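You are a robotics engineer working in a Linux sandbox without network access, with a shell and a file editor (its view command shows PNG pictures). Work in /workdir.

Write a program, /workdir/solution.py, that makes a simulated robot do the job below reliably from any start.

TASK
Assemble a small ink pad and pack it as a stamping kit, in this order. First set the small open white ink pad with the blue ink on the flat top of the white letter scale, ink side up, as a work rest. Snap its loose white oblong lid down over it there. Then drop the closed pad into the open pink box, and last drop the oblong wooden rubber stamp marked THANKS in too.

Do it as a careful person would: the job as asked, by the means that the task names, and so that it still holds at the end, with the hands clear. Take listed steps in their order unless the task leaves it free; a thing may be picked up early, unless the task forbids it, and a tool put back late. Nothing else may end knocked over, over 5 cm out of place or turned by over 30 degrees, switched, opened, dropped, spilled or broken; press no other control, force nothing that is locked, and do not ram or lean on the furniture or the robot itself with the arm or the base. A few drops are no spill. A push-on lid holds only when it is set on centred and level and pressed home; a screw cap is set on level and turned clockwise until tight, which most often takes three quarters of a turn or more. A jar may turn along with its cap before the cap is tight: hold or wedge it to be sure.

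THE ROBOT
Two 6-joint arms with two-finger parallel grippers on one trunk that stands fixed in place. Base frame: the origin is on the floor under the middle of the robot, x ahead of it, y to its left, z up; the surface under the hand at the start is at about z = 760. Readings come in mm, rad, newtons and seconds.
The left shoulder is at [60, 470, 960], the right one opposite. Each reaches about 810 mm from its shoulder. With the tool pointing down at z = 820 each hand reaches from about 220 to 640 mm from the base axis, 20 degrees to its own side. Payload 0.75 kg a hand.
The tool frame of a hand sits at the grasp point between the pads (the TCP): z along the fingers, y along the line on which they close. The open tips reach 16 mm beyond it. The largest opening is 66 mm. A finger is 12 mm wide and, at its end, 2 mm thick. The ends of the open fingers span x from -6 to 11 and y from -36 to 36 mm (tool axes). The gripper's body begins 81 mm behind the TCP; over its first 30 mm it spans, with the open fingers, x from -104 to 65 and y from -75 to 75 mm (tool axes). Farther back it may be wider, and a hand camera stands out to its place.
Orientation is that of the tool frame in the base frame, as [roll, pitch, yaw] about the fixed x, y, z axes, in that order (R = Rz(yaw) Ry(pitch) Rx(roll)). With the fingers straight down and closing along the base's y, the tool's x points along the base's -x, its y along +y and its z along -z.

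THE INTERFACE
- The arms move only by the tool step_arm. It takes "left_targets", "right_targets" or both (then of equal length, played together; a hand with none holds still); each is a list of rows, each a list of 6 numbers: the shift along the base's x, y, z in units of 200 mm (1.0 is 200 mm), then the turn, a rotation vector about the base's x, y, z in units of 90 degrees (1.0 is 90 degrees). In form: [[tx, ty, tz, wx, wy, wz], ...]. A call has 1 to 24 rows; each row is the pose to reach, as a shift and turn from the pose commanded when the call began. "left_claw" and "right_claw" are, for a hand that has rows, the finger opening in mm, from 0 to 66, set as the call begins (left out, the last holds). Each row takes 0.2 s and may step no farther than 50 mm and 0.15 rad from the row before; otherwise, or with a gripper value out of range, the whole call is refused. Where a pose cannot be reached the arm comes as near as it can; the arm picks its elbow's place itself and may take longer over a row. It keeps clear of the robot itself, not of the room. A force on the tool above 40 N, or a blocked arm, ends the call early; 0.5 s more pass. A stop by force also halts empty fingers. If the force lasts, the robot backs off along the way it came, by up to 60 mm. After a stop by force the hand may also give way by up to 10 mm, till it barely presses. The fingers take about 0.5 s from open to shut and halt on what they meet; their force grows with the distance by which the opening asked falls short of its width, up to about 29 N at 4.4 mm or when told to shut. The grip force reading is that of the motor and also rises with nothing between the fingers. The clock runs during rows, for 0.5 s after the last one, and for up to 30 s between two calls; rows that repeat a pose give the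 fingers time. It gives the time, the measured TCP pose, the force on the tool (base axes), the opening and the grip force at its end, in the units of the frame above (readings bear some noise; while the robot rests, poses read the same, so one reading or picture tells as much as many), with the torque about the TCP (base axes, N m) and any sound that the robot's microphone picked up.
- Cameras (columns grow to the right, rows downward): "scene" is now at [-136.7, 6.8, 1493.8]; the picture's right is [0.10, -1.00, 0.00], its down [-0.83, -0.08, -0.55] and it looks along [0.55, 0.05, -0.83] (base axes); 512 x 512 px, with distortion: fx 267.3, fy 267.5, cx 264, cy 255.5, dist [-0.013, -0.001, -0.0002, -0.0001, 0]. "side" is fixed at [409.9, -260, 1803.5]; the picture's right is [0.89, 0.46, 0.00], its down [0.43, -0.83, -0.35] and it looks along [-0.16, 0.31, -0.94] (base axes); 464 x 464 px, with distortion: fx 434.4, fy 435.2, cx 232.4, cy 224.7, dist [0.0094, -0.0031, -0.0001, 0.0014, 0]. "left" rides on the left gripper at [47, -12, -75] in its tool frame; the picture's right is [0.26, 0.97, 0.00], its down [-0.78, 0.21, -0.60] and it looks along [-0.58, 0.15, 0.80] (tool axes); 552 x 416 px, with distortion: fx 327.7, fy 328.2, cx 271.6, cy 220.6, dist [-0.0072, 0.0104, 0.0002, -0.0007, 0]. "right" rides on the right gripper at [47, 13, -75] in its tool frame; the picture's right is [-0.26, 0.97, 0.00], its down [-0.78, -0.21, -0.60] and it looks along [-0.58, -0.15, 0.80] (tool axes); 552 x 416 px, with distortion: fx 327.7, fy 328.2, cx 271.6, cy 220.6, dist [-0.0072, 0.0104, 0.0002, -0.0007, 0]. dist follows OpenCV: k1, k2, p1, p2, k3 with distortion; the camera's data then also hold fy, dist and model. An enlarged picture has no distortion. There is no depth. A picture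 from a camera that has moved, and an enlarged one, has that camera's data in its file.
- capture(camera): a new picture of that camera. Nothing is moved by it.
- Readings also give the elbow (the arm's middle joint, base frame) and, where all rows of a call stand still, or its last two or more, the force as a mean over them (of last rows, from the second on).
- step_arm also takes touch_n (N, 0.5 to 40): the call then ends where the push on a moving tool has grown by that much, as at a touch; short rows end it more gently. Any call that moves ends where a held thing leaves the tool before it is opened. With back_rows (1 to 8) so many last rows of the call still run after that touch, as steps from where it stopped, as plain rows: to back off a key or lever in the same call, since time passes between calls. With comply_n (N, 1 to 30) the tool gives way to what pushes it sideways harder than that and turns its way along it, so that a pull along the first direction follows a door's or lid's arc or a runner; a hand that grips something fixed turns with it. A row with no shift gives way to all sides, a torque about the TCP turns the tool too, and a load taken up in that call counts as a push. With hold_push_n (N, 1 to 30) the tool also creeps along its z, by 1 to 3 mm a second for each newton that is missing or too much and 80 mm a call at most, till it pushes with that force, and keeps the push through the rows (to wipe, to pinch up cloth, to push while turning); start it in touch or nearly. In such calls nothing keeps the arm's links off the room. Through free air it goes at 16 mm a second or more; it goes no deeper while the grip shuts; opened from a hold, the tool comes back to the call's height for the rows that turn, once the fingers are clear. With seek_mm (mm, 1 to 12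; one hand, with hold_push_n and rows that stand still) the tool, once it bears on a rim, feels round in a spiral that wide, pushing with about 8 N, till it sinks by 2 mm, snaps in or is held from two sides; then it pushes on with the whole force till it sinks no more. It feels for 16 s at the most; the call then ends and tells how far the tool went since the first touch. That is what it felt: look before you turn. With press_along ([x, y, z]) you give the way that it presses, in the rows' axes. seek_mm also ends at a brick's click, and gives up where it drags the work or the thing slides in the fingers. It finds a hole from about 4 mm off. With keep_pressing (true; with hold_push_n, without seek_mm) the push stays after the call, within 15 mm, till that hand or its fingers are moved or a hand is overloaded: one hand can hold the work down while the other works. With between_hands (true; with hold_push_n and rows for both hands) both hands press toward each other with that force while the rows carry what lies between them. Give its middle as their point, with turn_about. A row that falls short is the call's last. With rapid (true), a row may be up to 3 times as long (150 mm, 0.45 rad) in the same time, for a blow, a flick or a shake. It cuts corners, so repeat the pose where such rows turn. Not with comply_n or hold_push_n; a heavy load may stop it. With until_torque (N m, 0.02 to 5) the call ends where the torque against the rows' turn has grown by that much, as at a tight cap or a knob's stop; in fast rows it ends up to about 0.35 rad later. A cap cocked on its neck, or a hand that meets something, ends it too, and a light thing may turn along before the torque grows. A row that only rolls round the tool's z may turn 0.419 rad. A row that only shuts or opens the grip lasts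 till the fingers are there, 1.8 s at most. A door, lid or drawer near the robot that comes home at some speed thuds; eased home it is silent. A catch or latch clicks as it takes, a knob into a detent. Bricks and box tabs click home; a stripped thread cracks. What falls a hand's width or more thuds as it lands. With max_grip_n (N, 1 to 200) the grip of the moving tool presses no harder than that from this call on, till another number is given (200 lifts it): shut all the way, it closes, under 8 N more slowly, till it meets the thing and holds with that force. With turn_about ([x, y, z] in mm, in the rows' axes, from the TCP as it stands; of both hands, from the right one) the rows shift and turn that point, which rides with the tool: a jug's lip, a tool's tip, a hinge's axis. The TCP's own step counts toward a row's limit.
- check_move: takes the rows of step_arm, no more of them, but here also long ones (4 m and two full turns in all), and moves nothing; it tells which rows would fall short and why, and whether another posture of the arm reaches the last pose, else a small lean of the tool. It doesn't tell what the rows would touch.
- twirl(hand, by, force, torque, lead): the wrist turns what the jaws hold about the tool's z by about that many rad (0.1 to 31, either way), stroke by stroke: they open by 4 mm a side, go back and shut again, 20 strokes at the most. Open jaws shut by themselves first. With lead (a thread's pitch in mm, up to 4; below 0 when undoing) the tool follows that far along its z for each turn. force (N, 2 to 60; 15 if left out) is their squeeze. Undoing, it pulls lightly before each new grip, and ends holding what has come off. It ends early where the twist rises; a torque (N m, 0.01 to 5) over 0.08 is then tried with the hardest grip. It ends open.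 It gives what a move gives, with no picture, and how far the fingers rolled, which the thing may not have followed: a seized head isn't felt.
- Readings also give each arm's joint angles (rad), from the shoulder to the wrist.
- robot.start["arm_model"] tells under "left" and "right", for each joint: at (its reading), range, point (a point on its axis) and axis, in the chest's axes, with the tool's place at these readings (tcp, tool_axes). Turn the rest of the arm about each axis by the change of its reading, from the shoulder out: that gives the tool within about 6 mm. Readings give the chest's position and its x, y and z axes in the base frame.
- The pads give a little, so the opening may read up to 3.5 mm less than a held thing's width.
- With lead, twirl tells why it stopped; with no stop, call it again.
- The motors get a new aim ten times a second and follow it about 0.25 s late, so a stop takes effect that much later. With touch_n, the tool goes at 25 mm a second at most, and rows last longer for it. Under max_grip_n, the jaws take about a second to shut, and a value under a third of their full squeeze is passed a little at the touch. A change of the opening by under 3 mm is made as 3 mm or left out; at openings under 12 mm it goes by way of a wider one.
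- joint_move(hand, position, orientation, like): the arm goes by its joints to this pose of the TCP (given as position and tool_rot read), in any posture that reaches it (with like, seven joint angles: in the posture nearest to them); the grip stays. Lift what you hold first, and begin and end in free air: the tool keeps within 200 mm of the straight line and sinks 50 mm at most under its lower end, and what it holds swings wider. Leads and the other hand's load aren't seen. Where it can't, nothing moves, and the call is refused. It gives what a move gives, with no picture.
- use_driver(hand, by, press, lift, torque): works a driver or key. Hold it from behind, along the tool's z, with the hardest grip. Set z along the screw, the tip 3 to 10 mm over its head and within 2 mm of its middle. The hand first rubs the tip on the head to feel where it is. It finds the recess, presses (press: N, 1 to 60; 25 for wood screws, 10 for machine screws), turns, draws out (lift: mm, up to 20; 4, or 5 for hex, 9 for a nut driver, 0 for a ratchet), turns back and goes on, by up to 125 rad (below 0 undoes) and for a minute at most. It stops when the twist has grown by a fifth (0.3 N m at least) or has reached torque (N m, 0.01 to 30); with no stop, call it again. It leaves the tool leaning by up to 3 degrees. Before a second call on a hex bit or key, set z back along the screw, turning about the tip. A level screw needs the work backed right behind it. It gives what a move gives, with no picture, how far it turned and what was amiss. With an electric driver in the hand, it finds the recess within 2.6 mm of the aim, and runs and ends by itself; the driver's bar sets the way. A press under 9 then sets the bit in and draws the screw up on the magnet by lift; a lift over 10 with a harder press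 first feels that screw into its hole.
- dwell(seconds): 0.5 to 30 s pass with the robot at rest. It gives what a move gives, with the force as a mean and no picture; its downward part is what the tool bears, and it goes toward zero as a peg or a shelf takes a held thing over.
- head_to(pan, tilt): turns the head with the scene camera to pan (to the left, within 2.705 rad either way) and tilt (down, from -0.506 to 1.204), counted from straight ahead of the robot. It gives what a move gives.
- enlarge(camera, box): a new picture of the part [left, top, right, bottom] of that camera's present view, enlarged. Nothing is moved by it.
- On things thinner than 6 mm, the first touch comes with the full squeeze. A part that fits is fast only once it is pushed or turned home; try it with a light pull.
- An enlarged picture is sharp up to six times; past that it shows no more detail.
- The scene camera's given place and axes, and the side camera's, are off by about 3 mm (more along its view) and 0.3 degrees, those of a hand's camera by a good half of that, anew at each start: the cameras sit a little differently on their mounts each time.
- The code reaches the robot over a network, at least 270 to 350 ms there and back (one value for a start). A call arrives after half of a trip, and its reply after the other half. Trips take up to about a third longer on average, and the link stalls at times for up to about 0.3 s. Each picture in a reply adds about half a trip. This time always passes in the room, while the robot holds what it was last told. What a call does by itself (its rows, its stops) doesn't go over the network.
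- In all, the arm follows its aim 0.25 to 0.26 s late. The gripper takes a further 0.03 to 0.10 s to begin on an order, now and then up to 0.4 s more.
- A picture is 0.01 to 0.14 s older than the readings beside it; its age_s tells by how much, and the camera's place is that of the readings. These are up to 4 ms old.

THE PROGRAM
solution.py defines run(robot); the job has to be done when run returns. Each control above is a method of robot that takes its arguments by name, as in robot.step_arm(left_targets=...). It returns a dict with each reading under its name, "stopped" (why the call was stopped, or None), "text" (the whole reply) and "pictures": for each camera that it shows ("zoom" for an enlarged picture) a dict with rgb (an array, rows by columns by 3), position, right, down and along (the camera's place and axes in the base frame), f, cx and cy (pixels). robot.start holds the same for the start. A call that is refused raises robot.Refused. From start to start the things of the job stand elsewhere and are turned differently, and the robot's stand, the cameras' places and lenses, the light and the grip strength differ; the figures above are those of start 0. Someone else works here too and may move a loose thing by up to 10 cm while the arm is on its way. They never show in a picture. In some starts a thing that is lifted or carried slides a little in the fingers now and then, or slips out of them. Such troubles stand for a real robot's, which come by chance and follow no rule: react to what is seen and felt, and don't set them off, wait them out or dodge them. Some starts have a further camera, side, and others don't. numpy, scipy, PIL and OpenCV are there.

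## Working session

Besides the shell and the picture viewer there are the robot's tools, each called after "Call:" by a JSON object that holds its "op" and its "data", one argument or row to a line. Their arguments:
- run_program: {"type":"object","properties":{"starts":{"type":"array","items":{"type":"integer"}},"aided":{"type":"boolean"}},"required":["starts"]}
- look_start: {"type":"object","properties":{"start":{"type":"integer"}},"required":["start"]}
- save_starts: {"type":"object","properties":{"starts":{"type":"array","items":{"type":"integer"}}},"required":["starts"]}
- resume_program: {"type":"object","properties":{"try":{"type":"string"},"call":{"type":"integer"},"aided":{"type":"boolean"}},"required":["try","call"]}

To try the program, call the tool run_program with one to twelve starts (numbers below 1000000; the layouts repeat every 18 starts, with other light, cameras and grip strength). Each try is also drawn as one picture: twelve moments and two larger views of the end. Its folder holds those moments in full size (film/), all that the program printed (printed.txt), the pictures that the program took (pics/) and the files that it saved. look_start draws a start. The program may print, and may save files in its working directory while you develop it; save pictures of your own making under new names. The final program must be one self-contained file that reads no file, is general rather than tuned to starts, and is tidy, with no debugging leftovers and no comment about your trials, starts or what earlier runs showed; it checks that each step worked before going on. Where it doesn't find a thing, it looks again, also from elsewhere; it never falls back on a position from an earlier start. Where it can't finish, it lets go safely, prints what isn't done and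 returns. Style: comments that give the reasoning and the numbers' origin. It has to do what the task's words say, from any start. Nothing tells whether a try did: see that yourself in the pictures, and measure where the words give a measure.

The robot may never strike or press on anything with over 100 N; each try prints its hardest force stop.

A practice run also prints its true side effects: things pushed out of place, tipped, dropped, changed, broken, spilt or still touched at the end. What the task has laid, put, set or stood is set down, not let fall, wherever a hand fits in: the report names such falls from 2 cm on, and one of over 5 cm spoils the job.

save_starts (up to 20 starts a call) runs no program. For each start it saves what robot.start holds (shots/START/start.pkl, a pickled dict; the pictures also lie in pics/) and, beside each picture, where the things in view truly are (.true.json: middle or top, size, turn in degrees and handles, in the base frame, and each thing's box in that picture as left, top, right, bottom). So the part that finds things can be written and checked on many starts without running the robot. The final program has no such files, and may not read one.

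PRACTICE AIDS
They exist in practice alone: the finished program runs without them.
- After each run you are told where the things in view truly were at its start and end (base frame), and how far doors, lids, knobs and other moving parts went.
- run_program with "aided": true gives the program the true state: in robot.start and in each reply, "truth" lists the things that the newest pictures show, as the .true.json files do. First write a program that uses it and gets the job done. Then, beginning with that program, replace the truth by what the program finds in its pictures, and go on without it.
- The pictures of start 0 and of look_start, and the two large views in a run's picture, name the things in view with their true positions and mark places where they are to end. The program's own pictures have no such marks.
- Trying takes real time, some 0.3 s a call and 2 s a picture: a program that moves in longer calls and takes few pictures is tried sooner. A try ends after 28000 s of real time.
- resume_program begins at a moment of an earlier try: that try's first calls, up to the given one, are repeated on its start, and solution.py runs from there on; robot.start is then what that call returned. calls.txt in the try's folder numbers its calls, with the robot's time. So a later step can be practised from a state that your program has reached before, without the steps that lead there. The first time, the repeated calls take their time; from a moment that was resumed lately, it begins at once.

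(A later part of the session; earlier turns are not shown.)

```bash
cd /workdir && cat src/e_job.py
```

```text
# ---------------------------------------------------------------------------
# The job goes in rounds: clear the hands, look at the table, do the next
# step. So each step is checked before the next, and a setback costs a round.
# ---------------------------------------------------------------------------

class Job:
    def __init__(self, robot):
        self.robot, self.bench = robot, Bench()
        self.sounds = []
        self.arms = [Arm(robot, side, self.sounds) for side in ("left", "right")]
        self.covered = False                     # whether the lid has been on the pad since the ink was last seen
        # Where the lid is aimed, in mm along and across the pad; it slips over the ink from 2.5 mm off.
        self.aims = itertools.cycle([(0, 0), (0, 0), (0, 2), (0, -2), (2, 0), (-2, 0)])
        self.packed, self.relayed = [], []
        self.misses = 0                          # rounds in a row in which a thing that is due did not show

    # Looking and listening

    def heard(self, sound):
        """Whether this was the lid's last sound: it goes on with a snap and comes off with a pop."""
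        return self.sounds[-1:] == [sound]

    def note_open(self):
        """The pad has been seen without its lid, whatever was tried or heard before."""
        self.covered = False
        self.sounds.clear()

    def note_snap(self, arm):
        """Once it has snapped, the lid in the hand carries the pad."""
        bench = self.bench
        if arm.held is bench.lid and self.heard("snap"):
            bench.shut(bench.lid.like(bench.pad.pose, arm.pose @ arm.grip))
            arm.held, arm.grip = bench.closed, arm.grip @ frame((0, 0, -SEATED))

    def find(self, thing, picture, z, give=None, expected=(), models=None):
        for model in models or thing.models:
            poses = list(filter(self.bench.in_front, model.find(picture, z, give, expected)))
            if poses:
                thing.model = model
                return poses
        return []

    def glance(self, thing, guess):
        """Look closely with the head at where the thing is thought to be."""
        guess = self.bench.resting(thing, guess)
        picture = photograph(self.robot, "scene", self.bench.view, thing.around(guess, 25))
        fits = self.find(thing, picture, guess[2, 3], FLAT, [guess])
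        if fits:
            self.bench.sighted(thing, fits[0])
        return bool(fits)

    def survey(self, thing):
        """Look with the head: where the thing was, then over the whole table in three parts."""
        if thing.pose is not None and self.glance(thing, thing.pose):
            return True
        for y in sorted((0, 330, -330), key=lambda y: 0 if thing.pose is None else abs(y - thing.pose[1, 3])):
            picture = photograph(self.robot, "scene", self.bench.view, outline(420, 440, TABLE_Z, middle=(410, y)))
            if any(self.glance(thing, guess) for guess in self.find(thing, picture, TABLE_Z, FLAT)):
                return True
        return False

    def search(self, thing):
        """Look with the hands: closely where the thing was, then from above, also behind and into the box."""
        bench, thing.surveyed = self.bench, False
        arm, goal = (None, None) if thing.pose is None or thing.tips is None else self.first_grip(thing, thing)
        if arm:
            arm.fingers(OPEN)
            self.hover(arm, goal, 70, within=6)
            if self.look(arm, thing):
                return True
            bench.failed.append(goal)
        # From 230 mm up, the fingers leave the table in view from 25 mm behind to 110 mm ahead of them.
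        places = [(x + 33 * self.misses, y) for x in (230, 330, 430) for y in (130, -130, 420, -420)]
        places += [] if bench.box.pose is None else [bench.box.pose[:2, 3] - (50, 0)]
        likely = next((known.pose[:2, 3] for known in (thing, bench.box) if known.pose is not None), (400, 0))
        for x, y in sorted(places, key=lambda place: np.hypot(*np.add(place, (50, 0)) - likely)):
            arm, goal = self.arms[int(y < 0)], lying(x, y, TABLE_Z + 230, 0) @ DOWN
            if arm.stretch(goal) < REACH and arm.at_ease(goal):
                self.travel(arm, goal, within=10)
                for points in (None, outline(150, 300, TABLE_Z, middle=(x + 50, y))):
                    for pose in self.find(thing, arm.picture(points), TABLE_Z, LEVEL):
                        thing.pose = bench.resting(thing, thing.like(pose, thing.pose))
                        return True
        return False

    def take_stock(self):
        """Find all that is not packed yet; returns the things that do not show."""
        bench, pad, lid = self.bench, self.bench.pad, self.bench.lid
        bench.view = photograph(self.robot, "scene")
        if bench.tools.pose is None:
            rows = bench.tools.model.guesses(bench.view, TABLE_Z)
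            bench.tools.pose = next((row for row in rows if bench.in_front(shifted(row, (-60, 0, 0)))), None)
        missing = [thing for thing in (bench.box, bench.scale) if not self.survey(thing)]
        if self.heard("pop") or (bench.closed.pose is not None and not self.packed and self.survey(pad)):
            bench.unshut()
            self.packed.clear()
        inky = bench.closed.pose is None and self.survey(pad)
        top = lid if bench.closed.pose is None else bench.closed
        missing += [thing for thing in (top, bench.stamp) if thing not in self.packed and not self.survey(thing)]
        # The hands search only once the head has placed all that it can, and for the stamp only when it is due.
        missing = [thing for thing in missing
                   if (thing is bench.stamp and top not in self.packed) or not self.search(thing)]
        if inky:
            self.note_open()
        elif top is lid and bench.on_pad(lid.pose):          # snapped or not: lifting the lid will tell
            pad.pose, self.covered = lying(*lid.pose[:2, 3], pad.pose[2, 3], yaw_of(lid.pose)), True
        elif top is lid and self.search(pad):
            self.note_open()
        elif top is lid and self.covered and lid not in missing and not self.heard("pop"):
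            bench.shut(lid.pose)                 # the ink has gone along with the lid
        elif top is lid:
            missing.append(pad)
        return missing

    def look(self, arm, thing, models=None):
        """Find a near thing with the hand's camera; lying level at a known height, it shows where the hand truly is."""
        askew = []
        # Against the floor or the box its patch may be lost, so the second look tries places all round.
        for points, shifts in ((thing.around(thing.pose, 20), [0]), (None, [0, -12, 12])):
            picture, expected = arm.picture(points), [shifted(thing.pose, (x, y, 0)) for x in shifts for y in shifts]
            for seen in self.find(thing, picture, thing.pose[2, 3], None, expected, models):
                if apart(seen, thing.pose) < 150 and tilt_of(seen) < 40 * DEG and seen[2, 3] > TABLE_Z - 15:
                    seen = thing.like(seen, thing.pose)
                    for pose in [thing.pose] * thing.surveyed + [self.bench.resting(thing, seen)]:
                        if arm.calibrate(pose @ inverse(seen) @ arm.pose):
                            thing.pose, thing.surveyed = pose, False
                            return True
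                    askew.append(seen)
        if askew:                                # it leans on something, unless a level pose fits about as well
            model = thing.model
            least = model.fit(picture, askew[0], model.give)[1] - 0.1
            level = [thing.like(pose, thing.pose) for pose in model.find(picture, thing.pose[2, 3], LEVEL, [thing.pose])
                     if apart(pose, askew[0]) < 30 and model.fit(picture, pose, LEVEL)[1] > least]
            thing.pose, thing.surveyed = (level + askew)[0], False
        return bool(askew)

    def check_grip(self, arm):
        """See how the thing sits in the fingers now: it may have slid down or swung between them."""
        thing, held = arm.held, arm.pose @ arm.grip
        if not arm.holding():
            raise Setback(f"the {thing.name} is not in the fingers")
        tips = arm.pose @ inverse(DOWN)
        guesses = [shifted(tips @ leaning(0, swing, 0) @ inverse(tips) @ held, (0, 0, -slide))
                   for slide in (0, 3, 6, 9, -3) for swing in (0, -14, 14)]
        fits = thing.model.find(arm.picture(thing.around(held, 14)), held[2, 3], None, guesses)
        if fits:
            arm.grip = inverse(arm.pose) @ thing.like(fits[0], held)

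    # Handling

    def travel(self, arm, goal, margin=20.0, within=3.0):
        """Keep the margin from all on the table, but carry things no higher than need be; the other hand makes way."""
        for other in self.arms:
            if other is not arm and apart(other.pose, self.parking(other)) > 50:
                self.park(other)
        body = self.bench.body(arm, arm.opening)
        poses = [arm.pose_at(joints) for joints in arm.path(goal)]
        heights = np.array([pose[2, 3] for pose in poses])
        clear = heights + margin - [self.bench.headroom(pose, body, margin, [arm.held]) for pose in poses]
        levels = np.maximum(maximum_filter1d(clear, 3), heights.min() if arm.held else heights)
        arm.move(goal, within, [shifted(pose, (0, 0, lift)) for pose, lift in zip(poses, levels - heights)])

    def hover(self, arm, goal, back, margin=20.0, within=3.0):
        """Stand back from a tool pose along the fingers, so that the camera sees what lies there."""
        pose = goal @ frame((back / 4, 0, -back))
        short = margin - self.bench.headroom(pose, self.bench.body(arm, arm.opening), margin, [arm.held])
        self.travel(arm, shifted(pose, (0, 0, max(0, short))), margin, within)

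    def approach(self, arm, base, plan, back):
        """Bring the held thing over the scale or the box, and follow if that has been moved meanwhile."""
        for _ in range(3):
            expected = base.pose
            self.hover(arm, self.insist(plan, arm), back, within=6)
            self.survey(base)
            if apart(base.pose, expected) < 10:
                return
        raise Setback(f"the {base.name} keeps moving")

    @staticmethod
    def parking(arm):
        """High and to the side, out of the head's view of the work."""
        return lying(280, 420 * arm.sign, TABLE_Z + 270, 0) @ DOWN

    def park(self, arm):
        if arm.pose[2, 3] < TABLE_Z + 200:
            self.travel(arm, self.parking(arm), within=30)
        if not arm.parked:
            arm.jump(self.parking(arm))

    @staticmethod
    def planned(goal):
        if goal is None:
            raise Setback("no hand gets to the place")
        return goal

    def insist(self, plan, arm):
        """A plan that held at the grip may just fail after a closer look; stretching a little beats starting over."""
        goal = plan(arm)
        if goal is None:
            self.bench.ease()
            goal = plan(arm)
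        return self.planned(goal)

    def take(self, arm, thing):
        """Close in on the thing in two stages, looking at each; start over if it has been moved."""
        arm.fingers(OPEN)
        for _ in range(4):
            planned = thing.pose
            grip = inverse(self.planned(self.bench.plan_grip(arm, thing))) @ planned
            for back, margin, within in ((70, 20, 6), (20, 4, 2)):
                self.hover(arm, thing.pose @ inverse(grip), back, margin, within)
                arm.check_mount()
                if not self.look(arm, thing):
                    raise Setback(f"the {thing.name} is not where it was")
                if np.any(np.abs(difference(thing.pose, planned)) > np.repeat([12, 10 * DEG], 3)):
                    break
            else:
                break
        else:
            raise Setback(f"the {thing.name} keeps moving")
        goal = thing.pose @ inverse(grip)
        arm.move(goal @ frame((0, 0, -thing.size[2] + thing.tips - 3)), within=2)
        short = arm.lower(goal, (4, 0))
        if short > 1.5 and arm.lower(goal, [-min(short, 4)]) > 5:
            raise Setback(f"a finger landed on something beside the {thing.name}")
        arm.held, arm.grip = thing, inverse(arm.pose) @ thing.pose
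        arm.fingers(0, thing.squeeze)
        if not arm.holding():
            raise Setback(f"the fingers missed the {thing.name}")

    def let_go(self, arm, opening):
        thing, arm.held = arm.held, None
        thing.pose, thing.surveyed = self.bench.resting(thing, arm.pose @ arm.grip), False
        arm.fingers(opening)

    def put_down(self, arm, goal):
        """Set the held thing down gently; the tool stays about 1.5 mm above its aim."""
        place = self.bench.resting(arm.held, goal @ arm.grip)
        self.travel(arm, shifted(goal, (0, 0, 20)))
        self.check_grip(arm)
        arm.lower(place @ inverse(arm.grip), (5, -1.5))
        self.let_go(arm, OPEN)

    def by_distance(self, thing):
        return sorted(self.arms, key=lambda arm: np.hypot(*(arm.shoulder - thing.pose[:3, 3])[:2]))

    def first_grip(self, thing, toward):
        """An arm that gets at the thing, if possible the one nearer to where it is to go, and its grip."""
        for arm in self.by_distance(toward):
            goal = self.bench.plan_grip(arm, thing)
            if goal is not None:
                return arm, goal
        return None, None

    def draw_out(self, thing):
        """Where no grip fits, put the fingertips on top of the thing and draw it into the open."""
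        bench = self.bench
        arm = next((arm for arm in self.by_distance(thing) if bench.plan_touch(arm, thing) is not None), self.arms[0])
        arm.fingers(OPEN)
        self.hover(arm, self.planned(bench.plan_touch(arm, thing)), 70, within=6)
        arm.check_mount()
        if not self.look(arm, thing):
            raise Setback(f"the {thing.name} is not where it was")
        if self.first_grip(thing, thing)[0] is None:
            goal, way = self.planned(bench.plan_touch(arm, thing)), self.planned(bench.plan_drag(self.arms, thing))
            arm.fingers(NARROW)
            self.travel(arm, shifted(goal, (0, 0, 15)), margin=4, within=2)
            # Aimed 5 mm too low, the soft arm presses with 4 to 15 N; sideways it then trails by some 15 mm.
            way *= 1 + 15 / np.linalg.norm(way)
            arm.follow(arm.path(*(shifted(goal, way * part - (0, 0, 5)) for part in np.linspace(-0.2, 1, 13).clip(0))))
            thing.pose = bench.resting(thing, shifted(thing.pose, difference(arm.pose, goal)[:3]))
            arm.move(shifted(arm.pose, (0, 0, 25)), within=10)

    def turn_over(self, arm):
        """Let the held thing tip over between the open fingers; returns whether the grip allowed that."""
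        goal = self.bench.plan_turn(arm)
        if goal is not None:
            self.travel(arm, goal)
            self.let_go(arm, 66)
        return goal is not None

    def fetch(self, thing, toward, plan):
        """Take the thing; returns the hand if there is a plan for it, else lays it down to be better taken."""
        bench = self.bench
        arm, goal = self.first_grip(thing, toward)
        if arm is None:
            bench.ease()
            if self.first_grip(thing, toward)[0] is None:
                self.draw_out(thing)
            arm, goal = self.first_grip(thing, toward)
        if arm is None:
            raise Setback(f"no hand gets at the {thing.name}")
        try:
            self.take(arm, thing)
        except Setback:
            bench.failed.append(goal)
            raise
        if not bench.to_turn(thing) and plan(arm) is not None:
            return arm
        if bench.to_turn(thing) and self.turn_over(arm):
            return None
        place = bench.plan_handover(arm, self.by_distance(toward)[0])
        if place is None or self.relayed.count(thing) > 1:
            bench.ease()
        self.relayed.append(thing)
        self.put_down(arm, self.planned(place))
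        return None

    def put_back(self, arm):
        """Set the held thing down where it came from, else on a bare spot, else right below the hand."""
        bench = self.bench
        goal = bench.plan_set(arm, bench.resting(arm.held, arm.held.pose), [bench.pad] if self.covered else [])
        if goal is None:
            goal = bench.plan_handover(arm, arm)
        if goal is None:
            bench.ease()
            goal = bench.plan_set(arm, bench.resting(arm.held, arm.pose @ arm.grip))
        self.put_down(arm, self.planned(goal))

    def clear_hands(self):
        """Put back whatever is still held, and park."""
        for arm in self.arms:
            if arm.held:
                arm.note(self.robot.dwell(seconds=0.5))
                self.note_snap(arm)
                if arm.holding():
                    self.put_back(arm)
                else:
                    self.bench.fell(arm.held)
                    self.let_go(arm, OPEN)
        for arm in sorted(self.arms, key=lambda arm: arm.pose[2, 3]):
            self.park(arm)

    # The steps

    def rest_pad(self, arm):
        self.approach(arm, self.bench.scale, self.bench.plan_rest, 20)
        self.put_down(arm, self.insist(self.bench.plan_rest, arm))

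    def snap_lid(self, arm):
        bench, pad = self.bench, self.bench.pad
        self.glance(pad, pad.pose)
        # With the seat at this place in the tool's frame, the camera sees the ink past lid and fingers.
        aside = self.planned(bench.plan_seat(arm)) @ frame(arm.grip[:3, 3] - (16, 62 * arm.sign, 52))
        for tries in range(4):
            self.travel(arm, aside, margin=12)
            self.check_grip(arm)
            if not self.look(arm, pad, [Felt()]):
                break
            self.note_open()
            if tries == 3 or not bench.on_scale(pad) or bench.plan_seat(arm, slack=5) is None:
                raise Setback("the lid does not go on")
            self.seat_lid(arm)
        if not self.heard("snap"):
            bench.fell(pad)
            raise Setback("the ink pad is not where it was")
        # No ink is left on the scale: the pad has come up with the lid, so the snap holds.
        self.note_snap(arm)
        self.put_down(arm, self.planned(bench.plan_set(arm, bench.closed.pose)))

    def seat_lid(self, arm):
        """Lower the lid over the ink and, if it gets down to the base, press it home."""
        seat = self.bench.pad.pose @ frame((*next(self.aims), SEATED))
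        seat = self.bench.pad.like(seat, arm.pose @ arm.grip)
        arm.move(shifted(seat, (0, 0, 20)) @ inverse(arm.grip))
        self.check_grip(arm)
        arm.move(shifted(seat, (0, 0, 12)) @ inverse(arm.grip), within=0.8)
        # The lid rests 1.7 mm above its seat on the base, 7 mm above it on the ink.
        self.covered = arm.lower(seat @ inverse(arm.grip), (5, 1)) < 4.4
        if self.covered:
            arm.press((7, 14, 21, 28))

    def pack(self, arm):
        bench, box, thing = self.bench, self.bench.box, arm.held
        self.approach(arm, box, bench.plan_release, 130)
        if thing is bench.closed and self.glance(bench.pad, thing.pose):
            raise Setback("the lid has come off")
        if not (self.look(arm, box, [Rim()]) or box.surveyed):
            raise Setback("the box is not under the hand")
        self.check_grip(arm)
        goal = self.insist(bench.plan_release, arm)
        above = max(0, TABLE_Z + box.size[2] + 12 - (goal @ arm.grip)[2, 3])
        self.travel(arm, shifted(goal, (0, 0, above)), margin=8, within=2)
        if arm.lower(goal, above * np.array([0.75, 0.5, 0.25, 0])) > 10:
            raise Setback("the hand does not get into the box")
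        self.let_go(arm, thing.size[1] + 6)
        self.hover(arm, arm.pose, 90, within=10)
        arm.fingers(OPEN)
        if self.look(arm, thing) and bench.in_box(thing):
            self.packed.append(thing)

    def left_to_do(self):
        bench, shut = self.bench, self.bench.closed.pose is not None and not self.heard("pop")
        steps = [("set the ink pad on the scale", shut or (bench.on_scale(bench.pad) and not bench.to_turn(bench.pad)),
                  (bench.pad, bench.scale, bench.plan_rest, self.rest_pad)),
                 ("snap the lid on", shut, (bench.lid, bench.pad, bench.plan_seat, self.snap_lid)),
                 ("drop the closed pad into the box", bench.closed in self.packed,
                  (bench.closed, bench.box, bench.plan_release, self.pack)),
                 ("drop the stamp into the box", bench.stamp in self.packed,
                  (bench.stamp, bench.box, bench.plan_release, self.pack))]
        return {words: step for words, done, step in steps if not done}

    def work(self):
        """One round: see how things stand and do the first step that is left."""
        bench, lid, missing = self.bench, self.bench.lid, self.take_stock()
        self.packed += [thing for thing in (bench.closed, bench.stamp)
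                        if thing not in self.packed and bench.in_box(thing)]
        for thing, base, plan, step in self.left_to_do().values():
            if thing in missing or base in missing or bench.box.pose is None:
                self.misses += 1
                raise Setback("not to be seen: " + ", ".join(thing.name for thing in missing))
            self.misses = 0
            if (self.covered and bench.on_pad(lid.pose)) or (thing is bench.pad and bench.blocks_pan(lid.pose)):
                thing, plan = lid, lambda arm: None                  # the lid goes aside first
            arm = self.fetch(thing, base, plan)
            if arm:
                step(arm)
            return

    def attempt(self, action):
        """Returns whether the action went through. Whatever stops it, the hands must still be cleared afterwards."""
        try:
            action()
        except Exception as setback:
            print(f"{type(setback).__name__}: {setback}")
            return False
        return True


def run(robot):
    job = Job(robot)
    robot.head_to(pan=0, tilt=0.95)              # the table's working part in the middle of the picture
    for _ in range(20):                          # six rounds do if nothing goes wrong
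        if job.left_to_do() and job.misses < 4 and job.attempt(job.clear_hands):
            job.attempt(job.work)
    for _ in range(3):
        if job.attempt(job.clear_hands):
            break
    print("Not done: " + "; ".join(job.left_to_do()) if job.left_to_do() else "Done.")
```

```bash
cd /workdir && cat src/b_vision.py
```

```text
# ---------------------------------------------------------------------------
# Seeing: a patch of colour suggests where a thing is, then the edges of its
# model are fitted to the picture. The share of edges found tells it from
# look-alikes.
# ---------------------------------------------------------------------------

# How far a fit may stray from its guess along and about the base axes (mm, rad).
FLAT = np.array([50, 50, 0.01, 1e-4, 1e-4, 1])
LEVEL = np.array([50, 50, 1, 0.001, 0.001, 1])
FREE = np.array([50, 50, 50, 0.1, 0.1, 1])


def opened(mask, size=3):
    """The mask without its specks and necks, up to this size."""
    return cv2.morphologyEx(mask.astype(np.uint8), cv2.MORPH_OPEN, np.ones((size, size), np.uint8))


def joined(mask, rows, columns):
    """The mask with its gaps filled, up to this size."""
    return cv2.morphologyEx(mask.astype(np.uint8), cv2.MORPH_CLOSE, np.ones((rows, columns), np.uint8))


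class Picture:
    """A picture without distortion or colour cast, and its camera's pose."""

    def __init__(self, data):
        self.focal = np.array([data["f"], data.get("fy", data["f"])])
        self.centre = np.array([data["cx"], data["cy"]])
        axes = np.column_stack([data["right"], data["down"], data["along"]])
        self.pose = frame(data["position"], Rotation.from_matrix(axes).as_matrix())
        rgb = np.asarray(data["rgb"], np.float32)
        if "dist" in data:
            lens = np.array([[self.focal[0], 0, self.centre[0]], [0, self.focal[1], self.centre[1]], [0, 0, 1]])
            rgb = cv2.undistort(rgb, lens, np.asarray(data["dist"], float))
        rgb = cv2.GaussianBlur(rgb, (0, 0), 0.7)
        # Table and scale are white and make up most of what is bright in every view.
        least = rgb.min(axis=2)
        white = np.median(rgb[least >= 0.75 * np.percentile(least, 90)], axis=0)
        red, green, blue = np.moveaxis(rgb / np.maximum(white, 1), 2, 0)
        # Ratios do not depend on shade, so they pick out patches; differences
        # blur evenly to both sides, so they place edges.
        self.maps = {
            "blue": (blue - red) / (blue + red + 0.15),
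            "ink": 1 - red,
            "tan": (red - blue) / (red + blue + 0.15),
            "wood": red - blue,
            "rose": (red - green) / (red + green + 0.15),
            "pink": red - green,
            "green": (green - np.maximum(red, blue)) / (green + 0.1),
            "dark": 1 - (red + green + blue) / 3,
        }
        self.size = np.array(least.shape[::-1])

    def project(self, points):
        seen = apply(inverse(self.pose), points)
        return self.centre + self.focal * seen[..., :2] / np.maximum(seen[..., 2:], 1)

    def on_level(self, pixels, z):
        """Where the rays of these pixels meet the level z."""
        slopes = (np.asarray(pixels, float) - self.centre) / self.focal
        rays = np.c_[slopes, np.ones(len(slopes))] @ self.pose[:3, :3].T
        return self.pose[:3, 3] + rays * (z - self.pose[2, 3]) / np.minimum(rays[:, 2:], -0.05)

    def pixels_per_mm(self, point):
        return self.focal[0] / max(apply(inverse(self.pose), point)[2], 20)

    def shows(self, pixels, margin=2):
        return np.all((pixels > margin) & (pixels < self.size - 1 - margin), axis=-1)

    def sample(self, name, pixels):
        return map_coordinates(self.maps[name], [pixels[..., 1], pixels[..., 0]], order=1, mode="nearest")

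    def bare(self, points):
        """Whether all these points show as plain white, in light or in shade."""
        pixels, limits = self.project(points), {"dark": 0.4, "tan": 0.06, "rose": 0.06}
        return all(np.abs(self.sample(name, pixels)).max() < most for name, most in limits.items())

    def patches(self, mask, z, least_area, most_area):
        """The patches of a mask as polygons on the level z, if their hull's area (mm2) fits."""
        for contour in cv2.findContours(opened(mask), cv2.RETR_EXTERNAL, cv2.CHAIN_APPROX_NONE)[0]:
            polygon = self.on_level(contour[:, 0], z)[:, :2].astype(np.float32)
            if least_area < cv2.contourArea(cv2.convexHull(polygon)) < most_area:
                yield polygon

    def edge_offsets(self, name, pixels, normals, reach):
        """How far along each normal the map falls most steeply (pixels), and by how much."""
        steps = np.arange(-np.ceil(reach) - 3, np.ceil(reach) + 3.1, 0.5)
        lines = pixels[:, None] + steps[:, None] * normals[:, None]
        across = normals[:, None, ::-1] * (1, -1)
        profile = sum(self.sample(name, lines + side * across) for side in (-1.5, 0, 1.5)) / 3
        fall = -gaussian_filter1d(profile, 1.5, axis=1, order=1, mode="nearest")
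        best = np.argmax(fall * np.exp(-(steps / (2 * reach)) ** 2) * (np.abs(steps) <= reach), axis=1)
        best = np.clip(best, 6, len(steps) - 7)
        rows = np.arange(len(best))
        before, peak, after = (fall[rows, best + k] for k in (-1, 0, 1))
        fine = np.clip(0.5 * (after - before) / np.maximum(2 * peak - before - after, 1e-6), -1, 1)
        return steps[best] + 0.5 * fine, profile[rows, best - 4] - profile[rows, best + 4]


def ring(points):
    """The sides of a polygon as pairs of points."""
    return np.stack([points, np.roll(points, -1, axis=0)], axis=1)


def silhouette(points, picture, pose):
    """The sides of a convex body's outline, counter-clockwise as the camera sees them."""
    pixels = picture.project(apply(pose, points)).astype(np.float32)
    return ring(points[cv2.convexHull(pixels, clockwise=True, returnPoints=False)[:, 0]])


def long_axis(polygon):
    """Middle and direction of the rectangle that encloses a polygon."""
    corners = cv2.boxPoints(cv2.minAreaRect(polygon))
    side = max(corners[1] - corners[0], corners[2] - corners[1], key=np.linalg.norm)
    return corners.mean(axis=0), np.arctan2(side[1], side[0])


class Model:
    """What a thing looks like. Its edges run with the colour on their left."""

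    colour = "ink"                   # the map whose edges are fitted
    rough = None                     # another map for the first, wide steps
    contrast = 0.1                   # the least fall of that map at an edge
    spacing = 1.5                    # mm between the points tried along an edge
    slack = 0.6                      # mm by which the thing may differ from its model
    reach = 6.0                      # mm by which a first guess may be off
    enough = 0.7                     # share of the edge points that must be found
    give = FREE                      # what a close view can tell of its pose
    turns = 2                        # in how many turns about z it looks the same
    upside_down = False              # whether it shows the thing so

    def edges(self, picture, pose):
        raise NotImplementedError

    def guesses(self, picture, z):
        """Rough poses of the thing, if it rests on the level z."""
        return []

    def plausible(self, picture, pose):
        return True

    def fit(self, picture, pose, give):
        """Refine a pose; give is how far its six coordinates may be off (mm, rad).

        Returns the pose and the share of the edge points that bear it out.
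        """
        guess, share = pose, 0.0
        for part in (1, 1, 0.6, 0.4, 0.25, 0.2, 0.15, 0.1, 0.1):
            scale = picture.pixels_per_mm(pose[:3, 3])
            points, ways = [], []
            for start, end in self.edges(picture, pose):
                count = int(np.linalg.norm(end - start) / self.spacing)
                points += [start + (end - start) * (k + 1) / (count + 1) for k in range(count)]
                ways += [(end - start) / np.linalg.norm(end - start)] * count
            if len(points) < 12:
                return pose, 0.0
            points, ways = np.array(points), np.array(ways)
            pixels = picture.project(apply(pose, points))
            along = picture.project(apply(pose, points + ways)) - pixels
            normals = along[:, ::-1] * (-1, 1) / np.maximum(np.linalg.norm(along, axis=1), 1e-6)[:, None]
            reach = max(part * self.reach * scale, 2.0)
            colour = self.rough if self.rough and part > 0.3 else self.colour
            offsets, falls = picture.edge_offsets(colour, pixels, normals, reach)
            found = picture.shows(pixels) & (falls > self.contrast)
            if found.sum() < 12:
                return pose, 0.0
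            steps = np.diag([0.1] * 3 + [0.001] * 3)
            slopes = np.array([((picture.project(apply(nudged(pose, step), points)) - pixels) * normals).sum(axis=1)
                               / step.sum() for step in steps]).T
            step, prior = np.zeros(6), np.diag(1 / np.square(give))
            for spread in np.array([1, 0.5, 0.3]) * reach:
                weights = found / (1 + ((offsets - slopes @ step) / spread) ** 2) ** 2
                step = np.linalg.solve((slopes.T * weights) @ slopes + prior,
                                       (slopes.T * weights) @ offsets + prior @ difference(guess, pose))
            pose = nudged(pose, step)
            share = np.mean(found & (np.abs(offsets - slopes @ step) < max(1.0, self.slack * scale)))
        return pose, share

    def find(self, picture, z, give=None, expected=()):
        """All poses at which the picture shows the thing, the best first."""
        give = self.give if give is None else give
        fits = [self.fit(picture, guess, give) for guess in [*expected, *self.guesses(picture, z)]]
        fits.sort(key=lambda fit: -fit[1])
        return [pose for pose, share in fits if share >= self.enough and self.plausible(picture, pose)]


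class Felt(Model):
    """The open pad, by its blue felt: the white base hardly shows on white."""

    body = np.vstack([outline(54.8, 27.9, z, radius=3) for z in (6.9, 13.0)])
    rough = "blue"                   # colour is blurred, but tells the felt from the base in shadow

    def edges(self, picture, pose):
        return silhouette(self.body, picture, pose)

    def guesses(self, picture, z):
        for patch in picture.patches(picture.maps["blue"] > 0.16, z + 10, 800, 3400):
            (x, y), yaw = long_axis(patch)
            yield lying(x, y, z, yaw)

    def plausible(self, picture, pose):
        return np.median(picture.sample("blue", picture.project(apply(pose, outline(40, 16, 13, 6))))) > 0.14


class Label(Model):
    """The lid, by the three by three blue squares printed on it."""

    middle = 4.0                     # the squares lie this far toward the words DYE INK
    pitch, square = 8.45, 7.05
    spacing, slack, reach, contrast, enough, turns = 1.7, 0.35, 1.5, 0.015, 0.6, 1

    def __init__(self, height, upside_down=False):
        """The lid is translucent: upside down, it shows its print mirrored."""
        self.height, self.upside_down = height, upside_down
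        places = [(self.middle + i * self.pitch, j * self.pitch) for i in (-1, 0, 1) for j in (-1, 0, 1)]
        self.sides = np.vstack([ring(outline(self.square, self.square, self.height, middle=p)) for p in places])
        # The darkness of the whole print, words as bars, tells its two ends apart.
        x, y = self.grid(0)
        marks = [(px, py, self.square, self.square, 0.47 - 0.0125 * (px - self.middle - py)) for px, py in places]
        marks += [(self.middle + px, 0, *rest) for px, *rest in
                  [(14.8, 1, 24, 0.4), (19.1, 5.7, 19, 0.35), (-17.7, 3.5, 19, 0.22), (-26.1, 2.7, 17, 0.25)]]
        ink = sum(dark * (abs(x - px) < long / 2) * (abs(y - py) < wide / 2) for px, py, long, wide, dark in marks)
        self.print = self.unshaded(cv2.GaussianBlur(ink[::-1] if upside_down else ink, (0, 0), 1.2))

    @staticmethod
    def grid(margin):
        """Two points a mm, within the 56 x 28 mm label: under a sheen it is much brighter than the lid."""
        return np.meshgrid(*(np.arange(-half - margin, half + margin + 0.1, 0.5) for half in (26, 12)))

    @staticmethod
    def unshaded(ink):
        return (ink - cv2.GaussianBlur(ink, (0, 0), 10)).astype(np.float32)

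    def edges(self, picture, pose):
        return self.sides

    def match(self, picture, pose, margin):
        """Slide the label by up to margin mm in its own plane: best correlation and pose."""
        x, y = self.grid(margin)
        seen = picture.sample("ink", picture.project(apply(pose, np.stack([x, y, 0 * x + self.height], axis=-1))))
        scores = cv2.matchTemplate(self.unshaded(np.minimum(seen, 0.8)), self.print, cv2.TM_CCOEFF_NORMED)
        _, score, _, (column, row) = cv2.minMaxLoc(scores)
        return score, pose @ frame((column / 2 - margin, row / 2 - margin, 0))

    def best_way(self, picture, pose):
        """The squares also fit when turned or a row off; returns the whole print's best correlation and its pose."""
        middle = frame((self.middle, 0, 0))
        ways = [pose @ middle @ lying(i * self.pitch, j * self.pitch, 0, k * np.pi / 2) @ inverse(middle)
                for i, j in itertools.product((0, -1, 1), repeat=2) for k in range(4)]
        return max(((self.match(picture, way, 1)[0], way) for way in ways), key=lambda match: match[0])

    def fit(self, picture, pose, give):
        return super().fit(picture, self.best_way(picture, super().fit(picture, pose, give)[0])[1], give)

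    def guesses(self, picture, z):
        for least in (0.1, 0.05):                # a sheen makes the squares pale
            for patch in picture.patches(joined(picture.maps["blue"] > least, 9, 9), z + self.height, 100, 1100):
                (x, y), _ = long_axis(patch)
                score, pose = max((self.match(picture, lying(x, y, z, yaw) @ frame((-self.middle, 0, 0)), 7)
                                   for yaw in np.arange(0, 360, 7.5) * DEG), key=lambda match: match[0])
                if score > 0.45:
                    yield pose

    def plausible(self, picture, pose):
        """The other pads' lids bear the same print in other colours. Its mirror image matches some 0.08 worse."""
        squares = picture.project(apply(pose, self.sides.reshape(9, 8, 3).mean(axis=1)))
        least = max(0.62, self.best_way(picture, pose @ np.diag([1, -1, 1, 1]))[0] - 0.04)
        return np.mean(picture.sample("blue", squares)) > 0.02 and self.match(picture, pose, 1)[0] > least


class Shell(Model):
    """The pad upside down, open or closed, by its plastic, which is a shade warmer than the table."""

    colour, contrast, slack, enough, give, upside_down = "tan", 0.003, 1.5, 0.65, LEVEL, True

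    def __init__(self, bottom, top):
        self.top, self.body = top, np.vstack([outline(66.5, 38.5, z, radius=8) for z in (bottom, top)])

    def edges(self, picture, pose):
        return silhouette(self.body, picture, pose)

    def guesses(self, picture, z):
        cream = cv2.GaussianBlur(picture.maps["tan"], (0, 0), 1.5)
        for least in np.arange(0.004, 0.03, 0.004):              # the table's own tint varies, most near the box
            for patch in picture.patches(opened((cream > least) & (cream < 0.06), 9), z + 10, 1800, 5000):
                (x, y), yaw = long_axis(patch)
                yield lying(x, y, z, yaw)

    def plausible(self, picture, pose):
        """It is warmer than what is round it and shows no print, not even one that a sheen has paled."""
        top = picture.project(apply(pose, list(itertools.product(range(-24, 25, 3), range(-12, 13, 3), [self.top]))))
        beside = picture.project(apply(pose, [outline(k * 12, k * 7, self.top, k * 2) for k in (7, 8)]))
        tan = picture.sample("tan", top)
        return (-0.025 < tan.min() and tan.max() < 0.06 and picture.sample("dark", top).max() < 0.55
                and np.median(tan) > np.median(picture.sample("tan", beside)) + 0.009)


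class Block(Model):
    """The stamp, by the outline of its wood, which has eased edges."""

    colour, contrast, slack, redness = "wood", 0.04, 1.2, 0.6

    def __init__(self, width=33.5, bottom=4.2, top=25.0):
        self.body = np.vstack([outline(61.2 - inset, width - inset, z, radius=2)
                               for z, inset in ((bottom, 3), (bottom + 1.5, 0), (top - 1.5, 0), (top, 3))])

    def edges(self, picture, pose):
        return silhouette(self.body, picture, pose)

    def guesses(self, picture, z):
        neck = int(16 * picture.pixels_per_mm(picture.on_level([picture.size / 2], z)[0])) | 1
        for size in (3, neck):                   # a blending tool's handle may join the patch
            for patch in picture.patches(opened(picture.maps["wood"] > 0.08, size), z + 14, 1300, 6000):
                (x, y), yaw = long_axis(patch)
                for turn in (0, -25 * DEG, 25 * DEG, 90 * DEG):  # its sides widen the patch
                    yield lying(x, y, z, yaw + turn)

    def plausible(self, picture, pose):
        """It is tan rather than pink, at least on its sides: glare can turn its top white."""
        pixels = picture.project(apply(pose, np.vstack([outline(58, 30, z, 8) for z in (10, 18, 25)])))
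        tan, rose = picture.sample("tan", pixels), picture.sample("rose", pixels)
        return np.mean((tan > 0.03) & (rose < self.redness * tan)) > 0.3


class Tumbled(Block):
    """The stamp after a fall: upright, on its side or upside down. Its red rubber may show, and counts as wood."""

    forms = Block(), Block(24.5, 0, 33.5), Block(33.5, 0, 24)
    give, redness, enough = LEVEL, 1.0, 0.65

    def fit(self, picture, pose, give):
        return max((form.fit(picture, pose, give) for form in self.forms), key=lambda fit: fit[1])


class Handles(Model):
    """The row of upright blending tools. From the head they look like one long, narrow patch of wood."""

    def guesses(self, picture, z):
        for patch in picture.patches(picture.maps["wood"] > 0.08, z, 9000, 16000):
            depth, width = np.ptp(patch, axis=0)
            if depth > 2 * width:
                yield lying(*patch[np.argmin(patch[:, 0])] + (40, 0), z, 0)


class Carton(Model):
    """The box, by the pink outer walls that face the camera."""

    top, foot = outline(131, 131, 97), outline(131, 131, 0)
    colour, contrast, spacing, slack, reach, enough, turns = "pink", 0.04, 4.0, 1.5, 25.0, 0.5, 4

    def edges(self, picture, pose):
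        eye = inverse(pose)[:3] @ picture.pose[:, 3]
        facing = [eye[:2] @ (a + b)[:2] / 131 > 131 for a, b in ring(self.foot)]
        sides = []
        for k in np.nonzero(facing)[0]:
            n = (k + 1) % 4
            sides += [(self.foot[k], self.foot[n]), (self.top[n], self.top[k])]
            sides += [(self.top[k], self.foot[k])] * (not facing[k - 1])
            sides += [(self.foot[n], self.top[n])] * (not facing[n])
        return sides

    def guesses(self, picture, z):
        ribbon = int(25 * picture.pixels_per_mm((400, 0, z))) | 1        # it parts each wall into two patches
        for patch in picture.patches(joined(opened(picture.maps["rose"] > 0.1), 1, ribbon), z, 3000, 90000):
            # The walls' feet are the patch's near side; pink cards may join it behind.
            rays = patch - picture.pose[:2, 3]
            distance = np.linalg.norm(rays, axis=1)
            near = np.c_[patch, np.full(len(patch), z)][distance < distance.min() + 110]
            for yaw in np.arange(0, 90, 15) * DEG:
                pose = lying(*picture.pose[:2, 3], z, yaw)
                low, high = (extreme(apply(inverse(pose), near), axis=0)[:2] for extreme in (np.min, np.max))
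                yield pose @ frame((*np.where(low > 0, low + 65, np.where(high < 0, high - 65, (low + high) / 2)), 0))

    def plausible(self, picture, pose):
        """Unlike a pink card, it is not pink in the middle."""
        return np.median(picture.sample("rose", picture.project(apply(pose, outline(70, 70, 97, 20))))) < 0.1


class Rim(Model):
    """The box from close above, by the pink line round its white lining; the hand hides much of it."""

    colour, contrast, spacing, slack, reach, enough, give, turns = "pink", 0.03, 3.0, 0.8, 20.0, 0.2, LEVEL, 4

    def edges(self, picture, pose):
        return ring(outline(127, 127, 97)[::-1])


class Panel(Model):
    """The scale, by its green display and the round black button beside it."""

    tare = (-86, -55)                # the button's place
    display = outline(24, 60, 18, middle=(-86, 0))
    button = np.vstack([outline(17.5, 17.5, 18, 8.7, tare), outline(17.5, 17.5, 20, 8.7, tare)])
    colour, contrast, slack, enough, turns = "dark", 0.06, 1.0, 0.8, 1

    def edges(self, picture, pose):
        return np.vstack([ring(self.display), silhouette(self.button, picture, pose)])

    def guesses(self, picture, z):
        for patch in picture.patches(picture.maps["green"] > 0.02, z + 18, 800, 2200):
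            (x, y), yaw = long_axis(patch)
            for turn in (-90 * DEG, 90 * DEG):
                yield lying(x, y, z, yaw + turn) @ frame((86, 0, 0))

    def plausible(self, picture, pose):
        return np.median(picture.sample("dark", picture.project(apply(pose, outline(13, 13, 20, 6, self.tare))))) > 0.4


class Fingers(Model):
    """The fingertips in the tool's frame, as a hand camera sees them against the table."""

    # The outer edge, the tip and the far inner edge; y counts from the gripping face.
    rim = np.array([(11.8, 8.9, -1.0), (8.5, 0.4, 16.4), (-1.6, 0.2, 15.8), (-10.9, 2.6, -11.0)])
    colour, contrast, spacing, slack, reach, enough = "dark", 0.25, 1.0, 0.3, 8.0, 0.8

    def __init__(self, opening):
        one = self.rim + (0, opening / 2, 0)
        self.sides = np.vstack([ring(one)[:3], ring(one[::-1] * (1, -1, 1))[:3]])

    def edges(self, picture, pose):
        return self.sides
```

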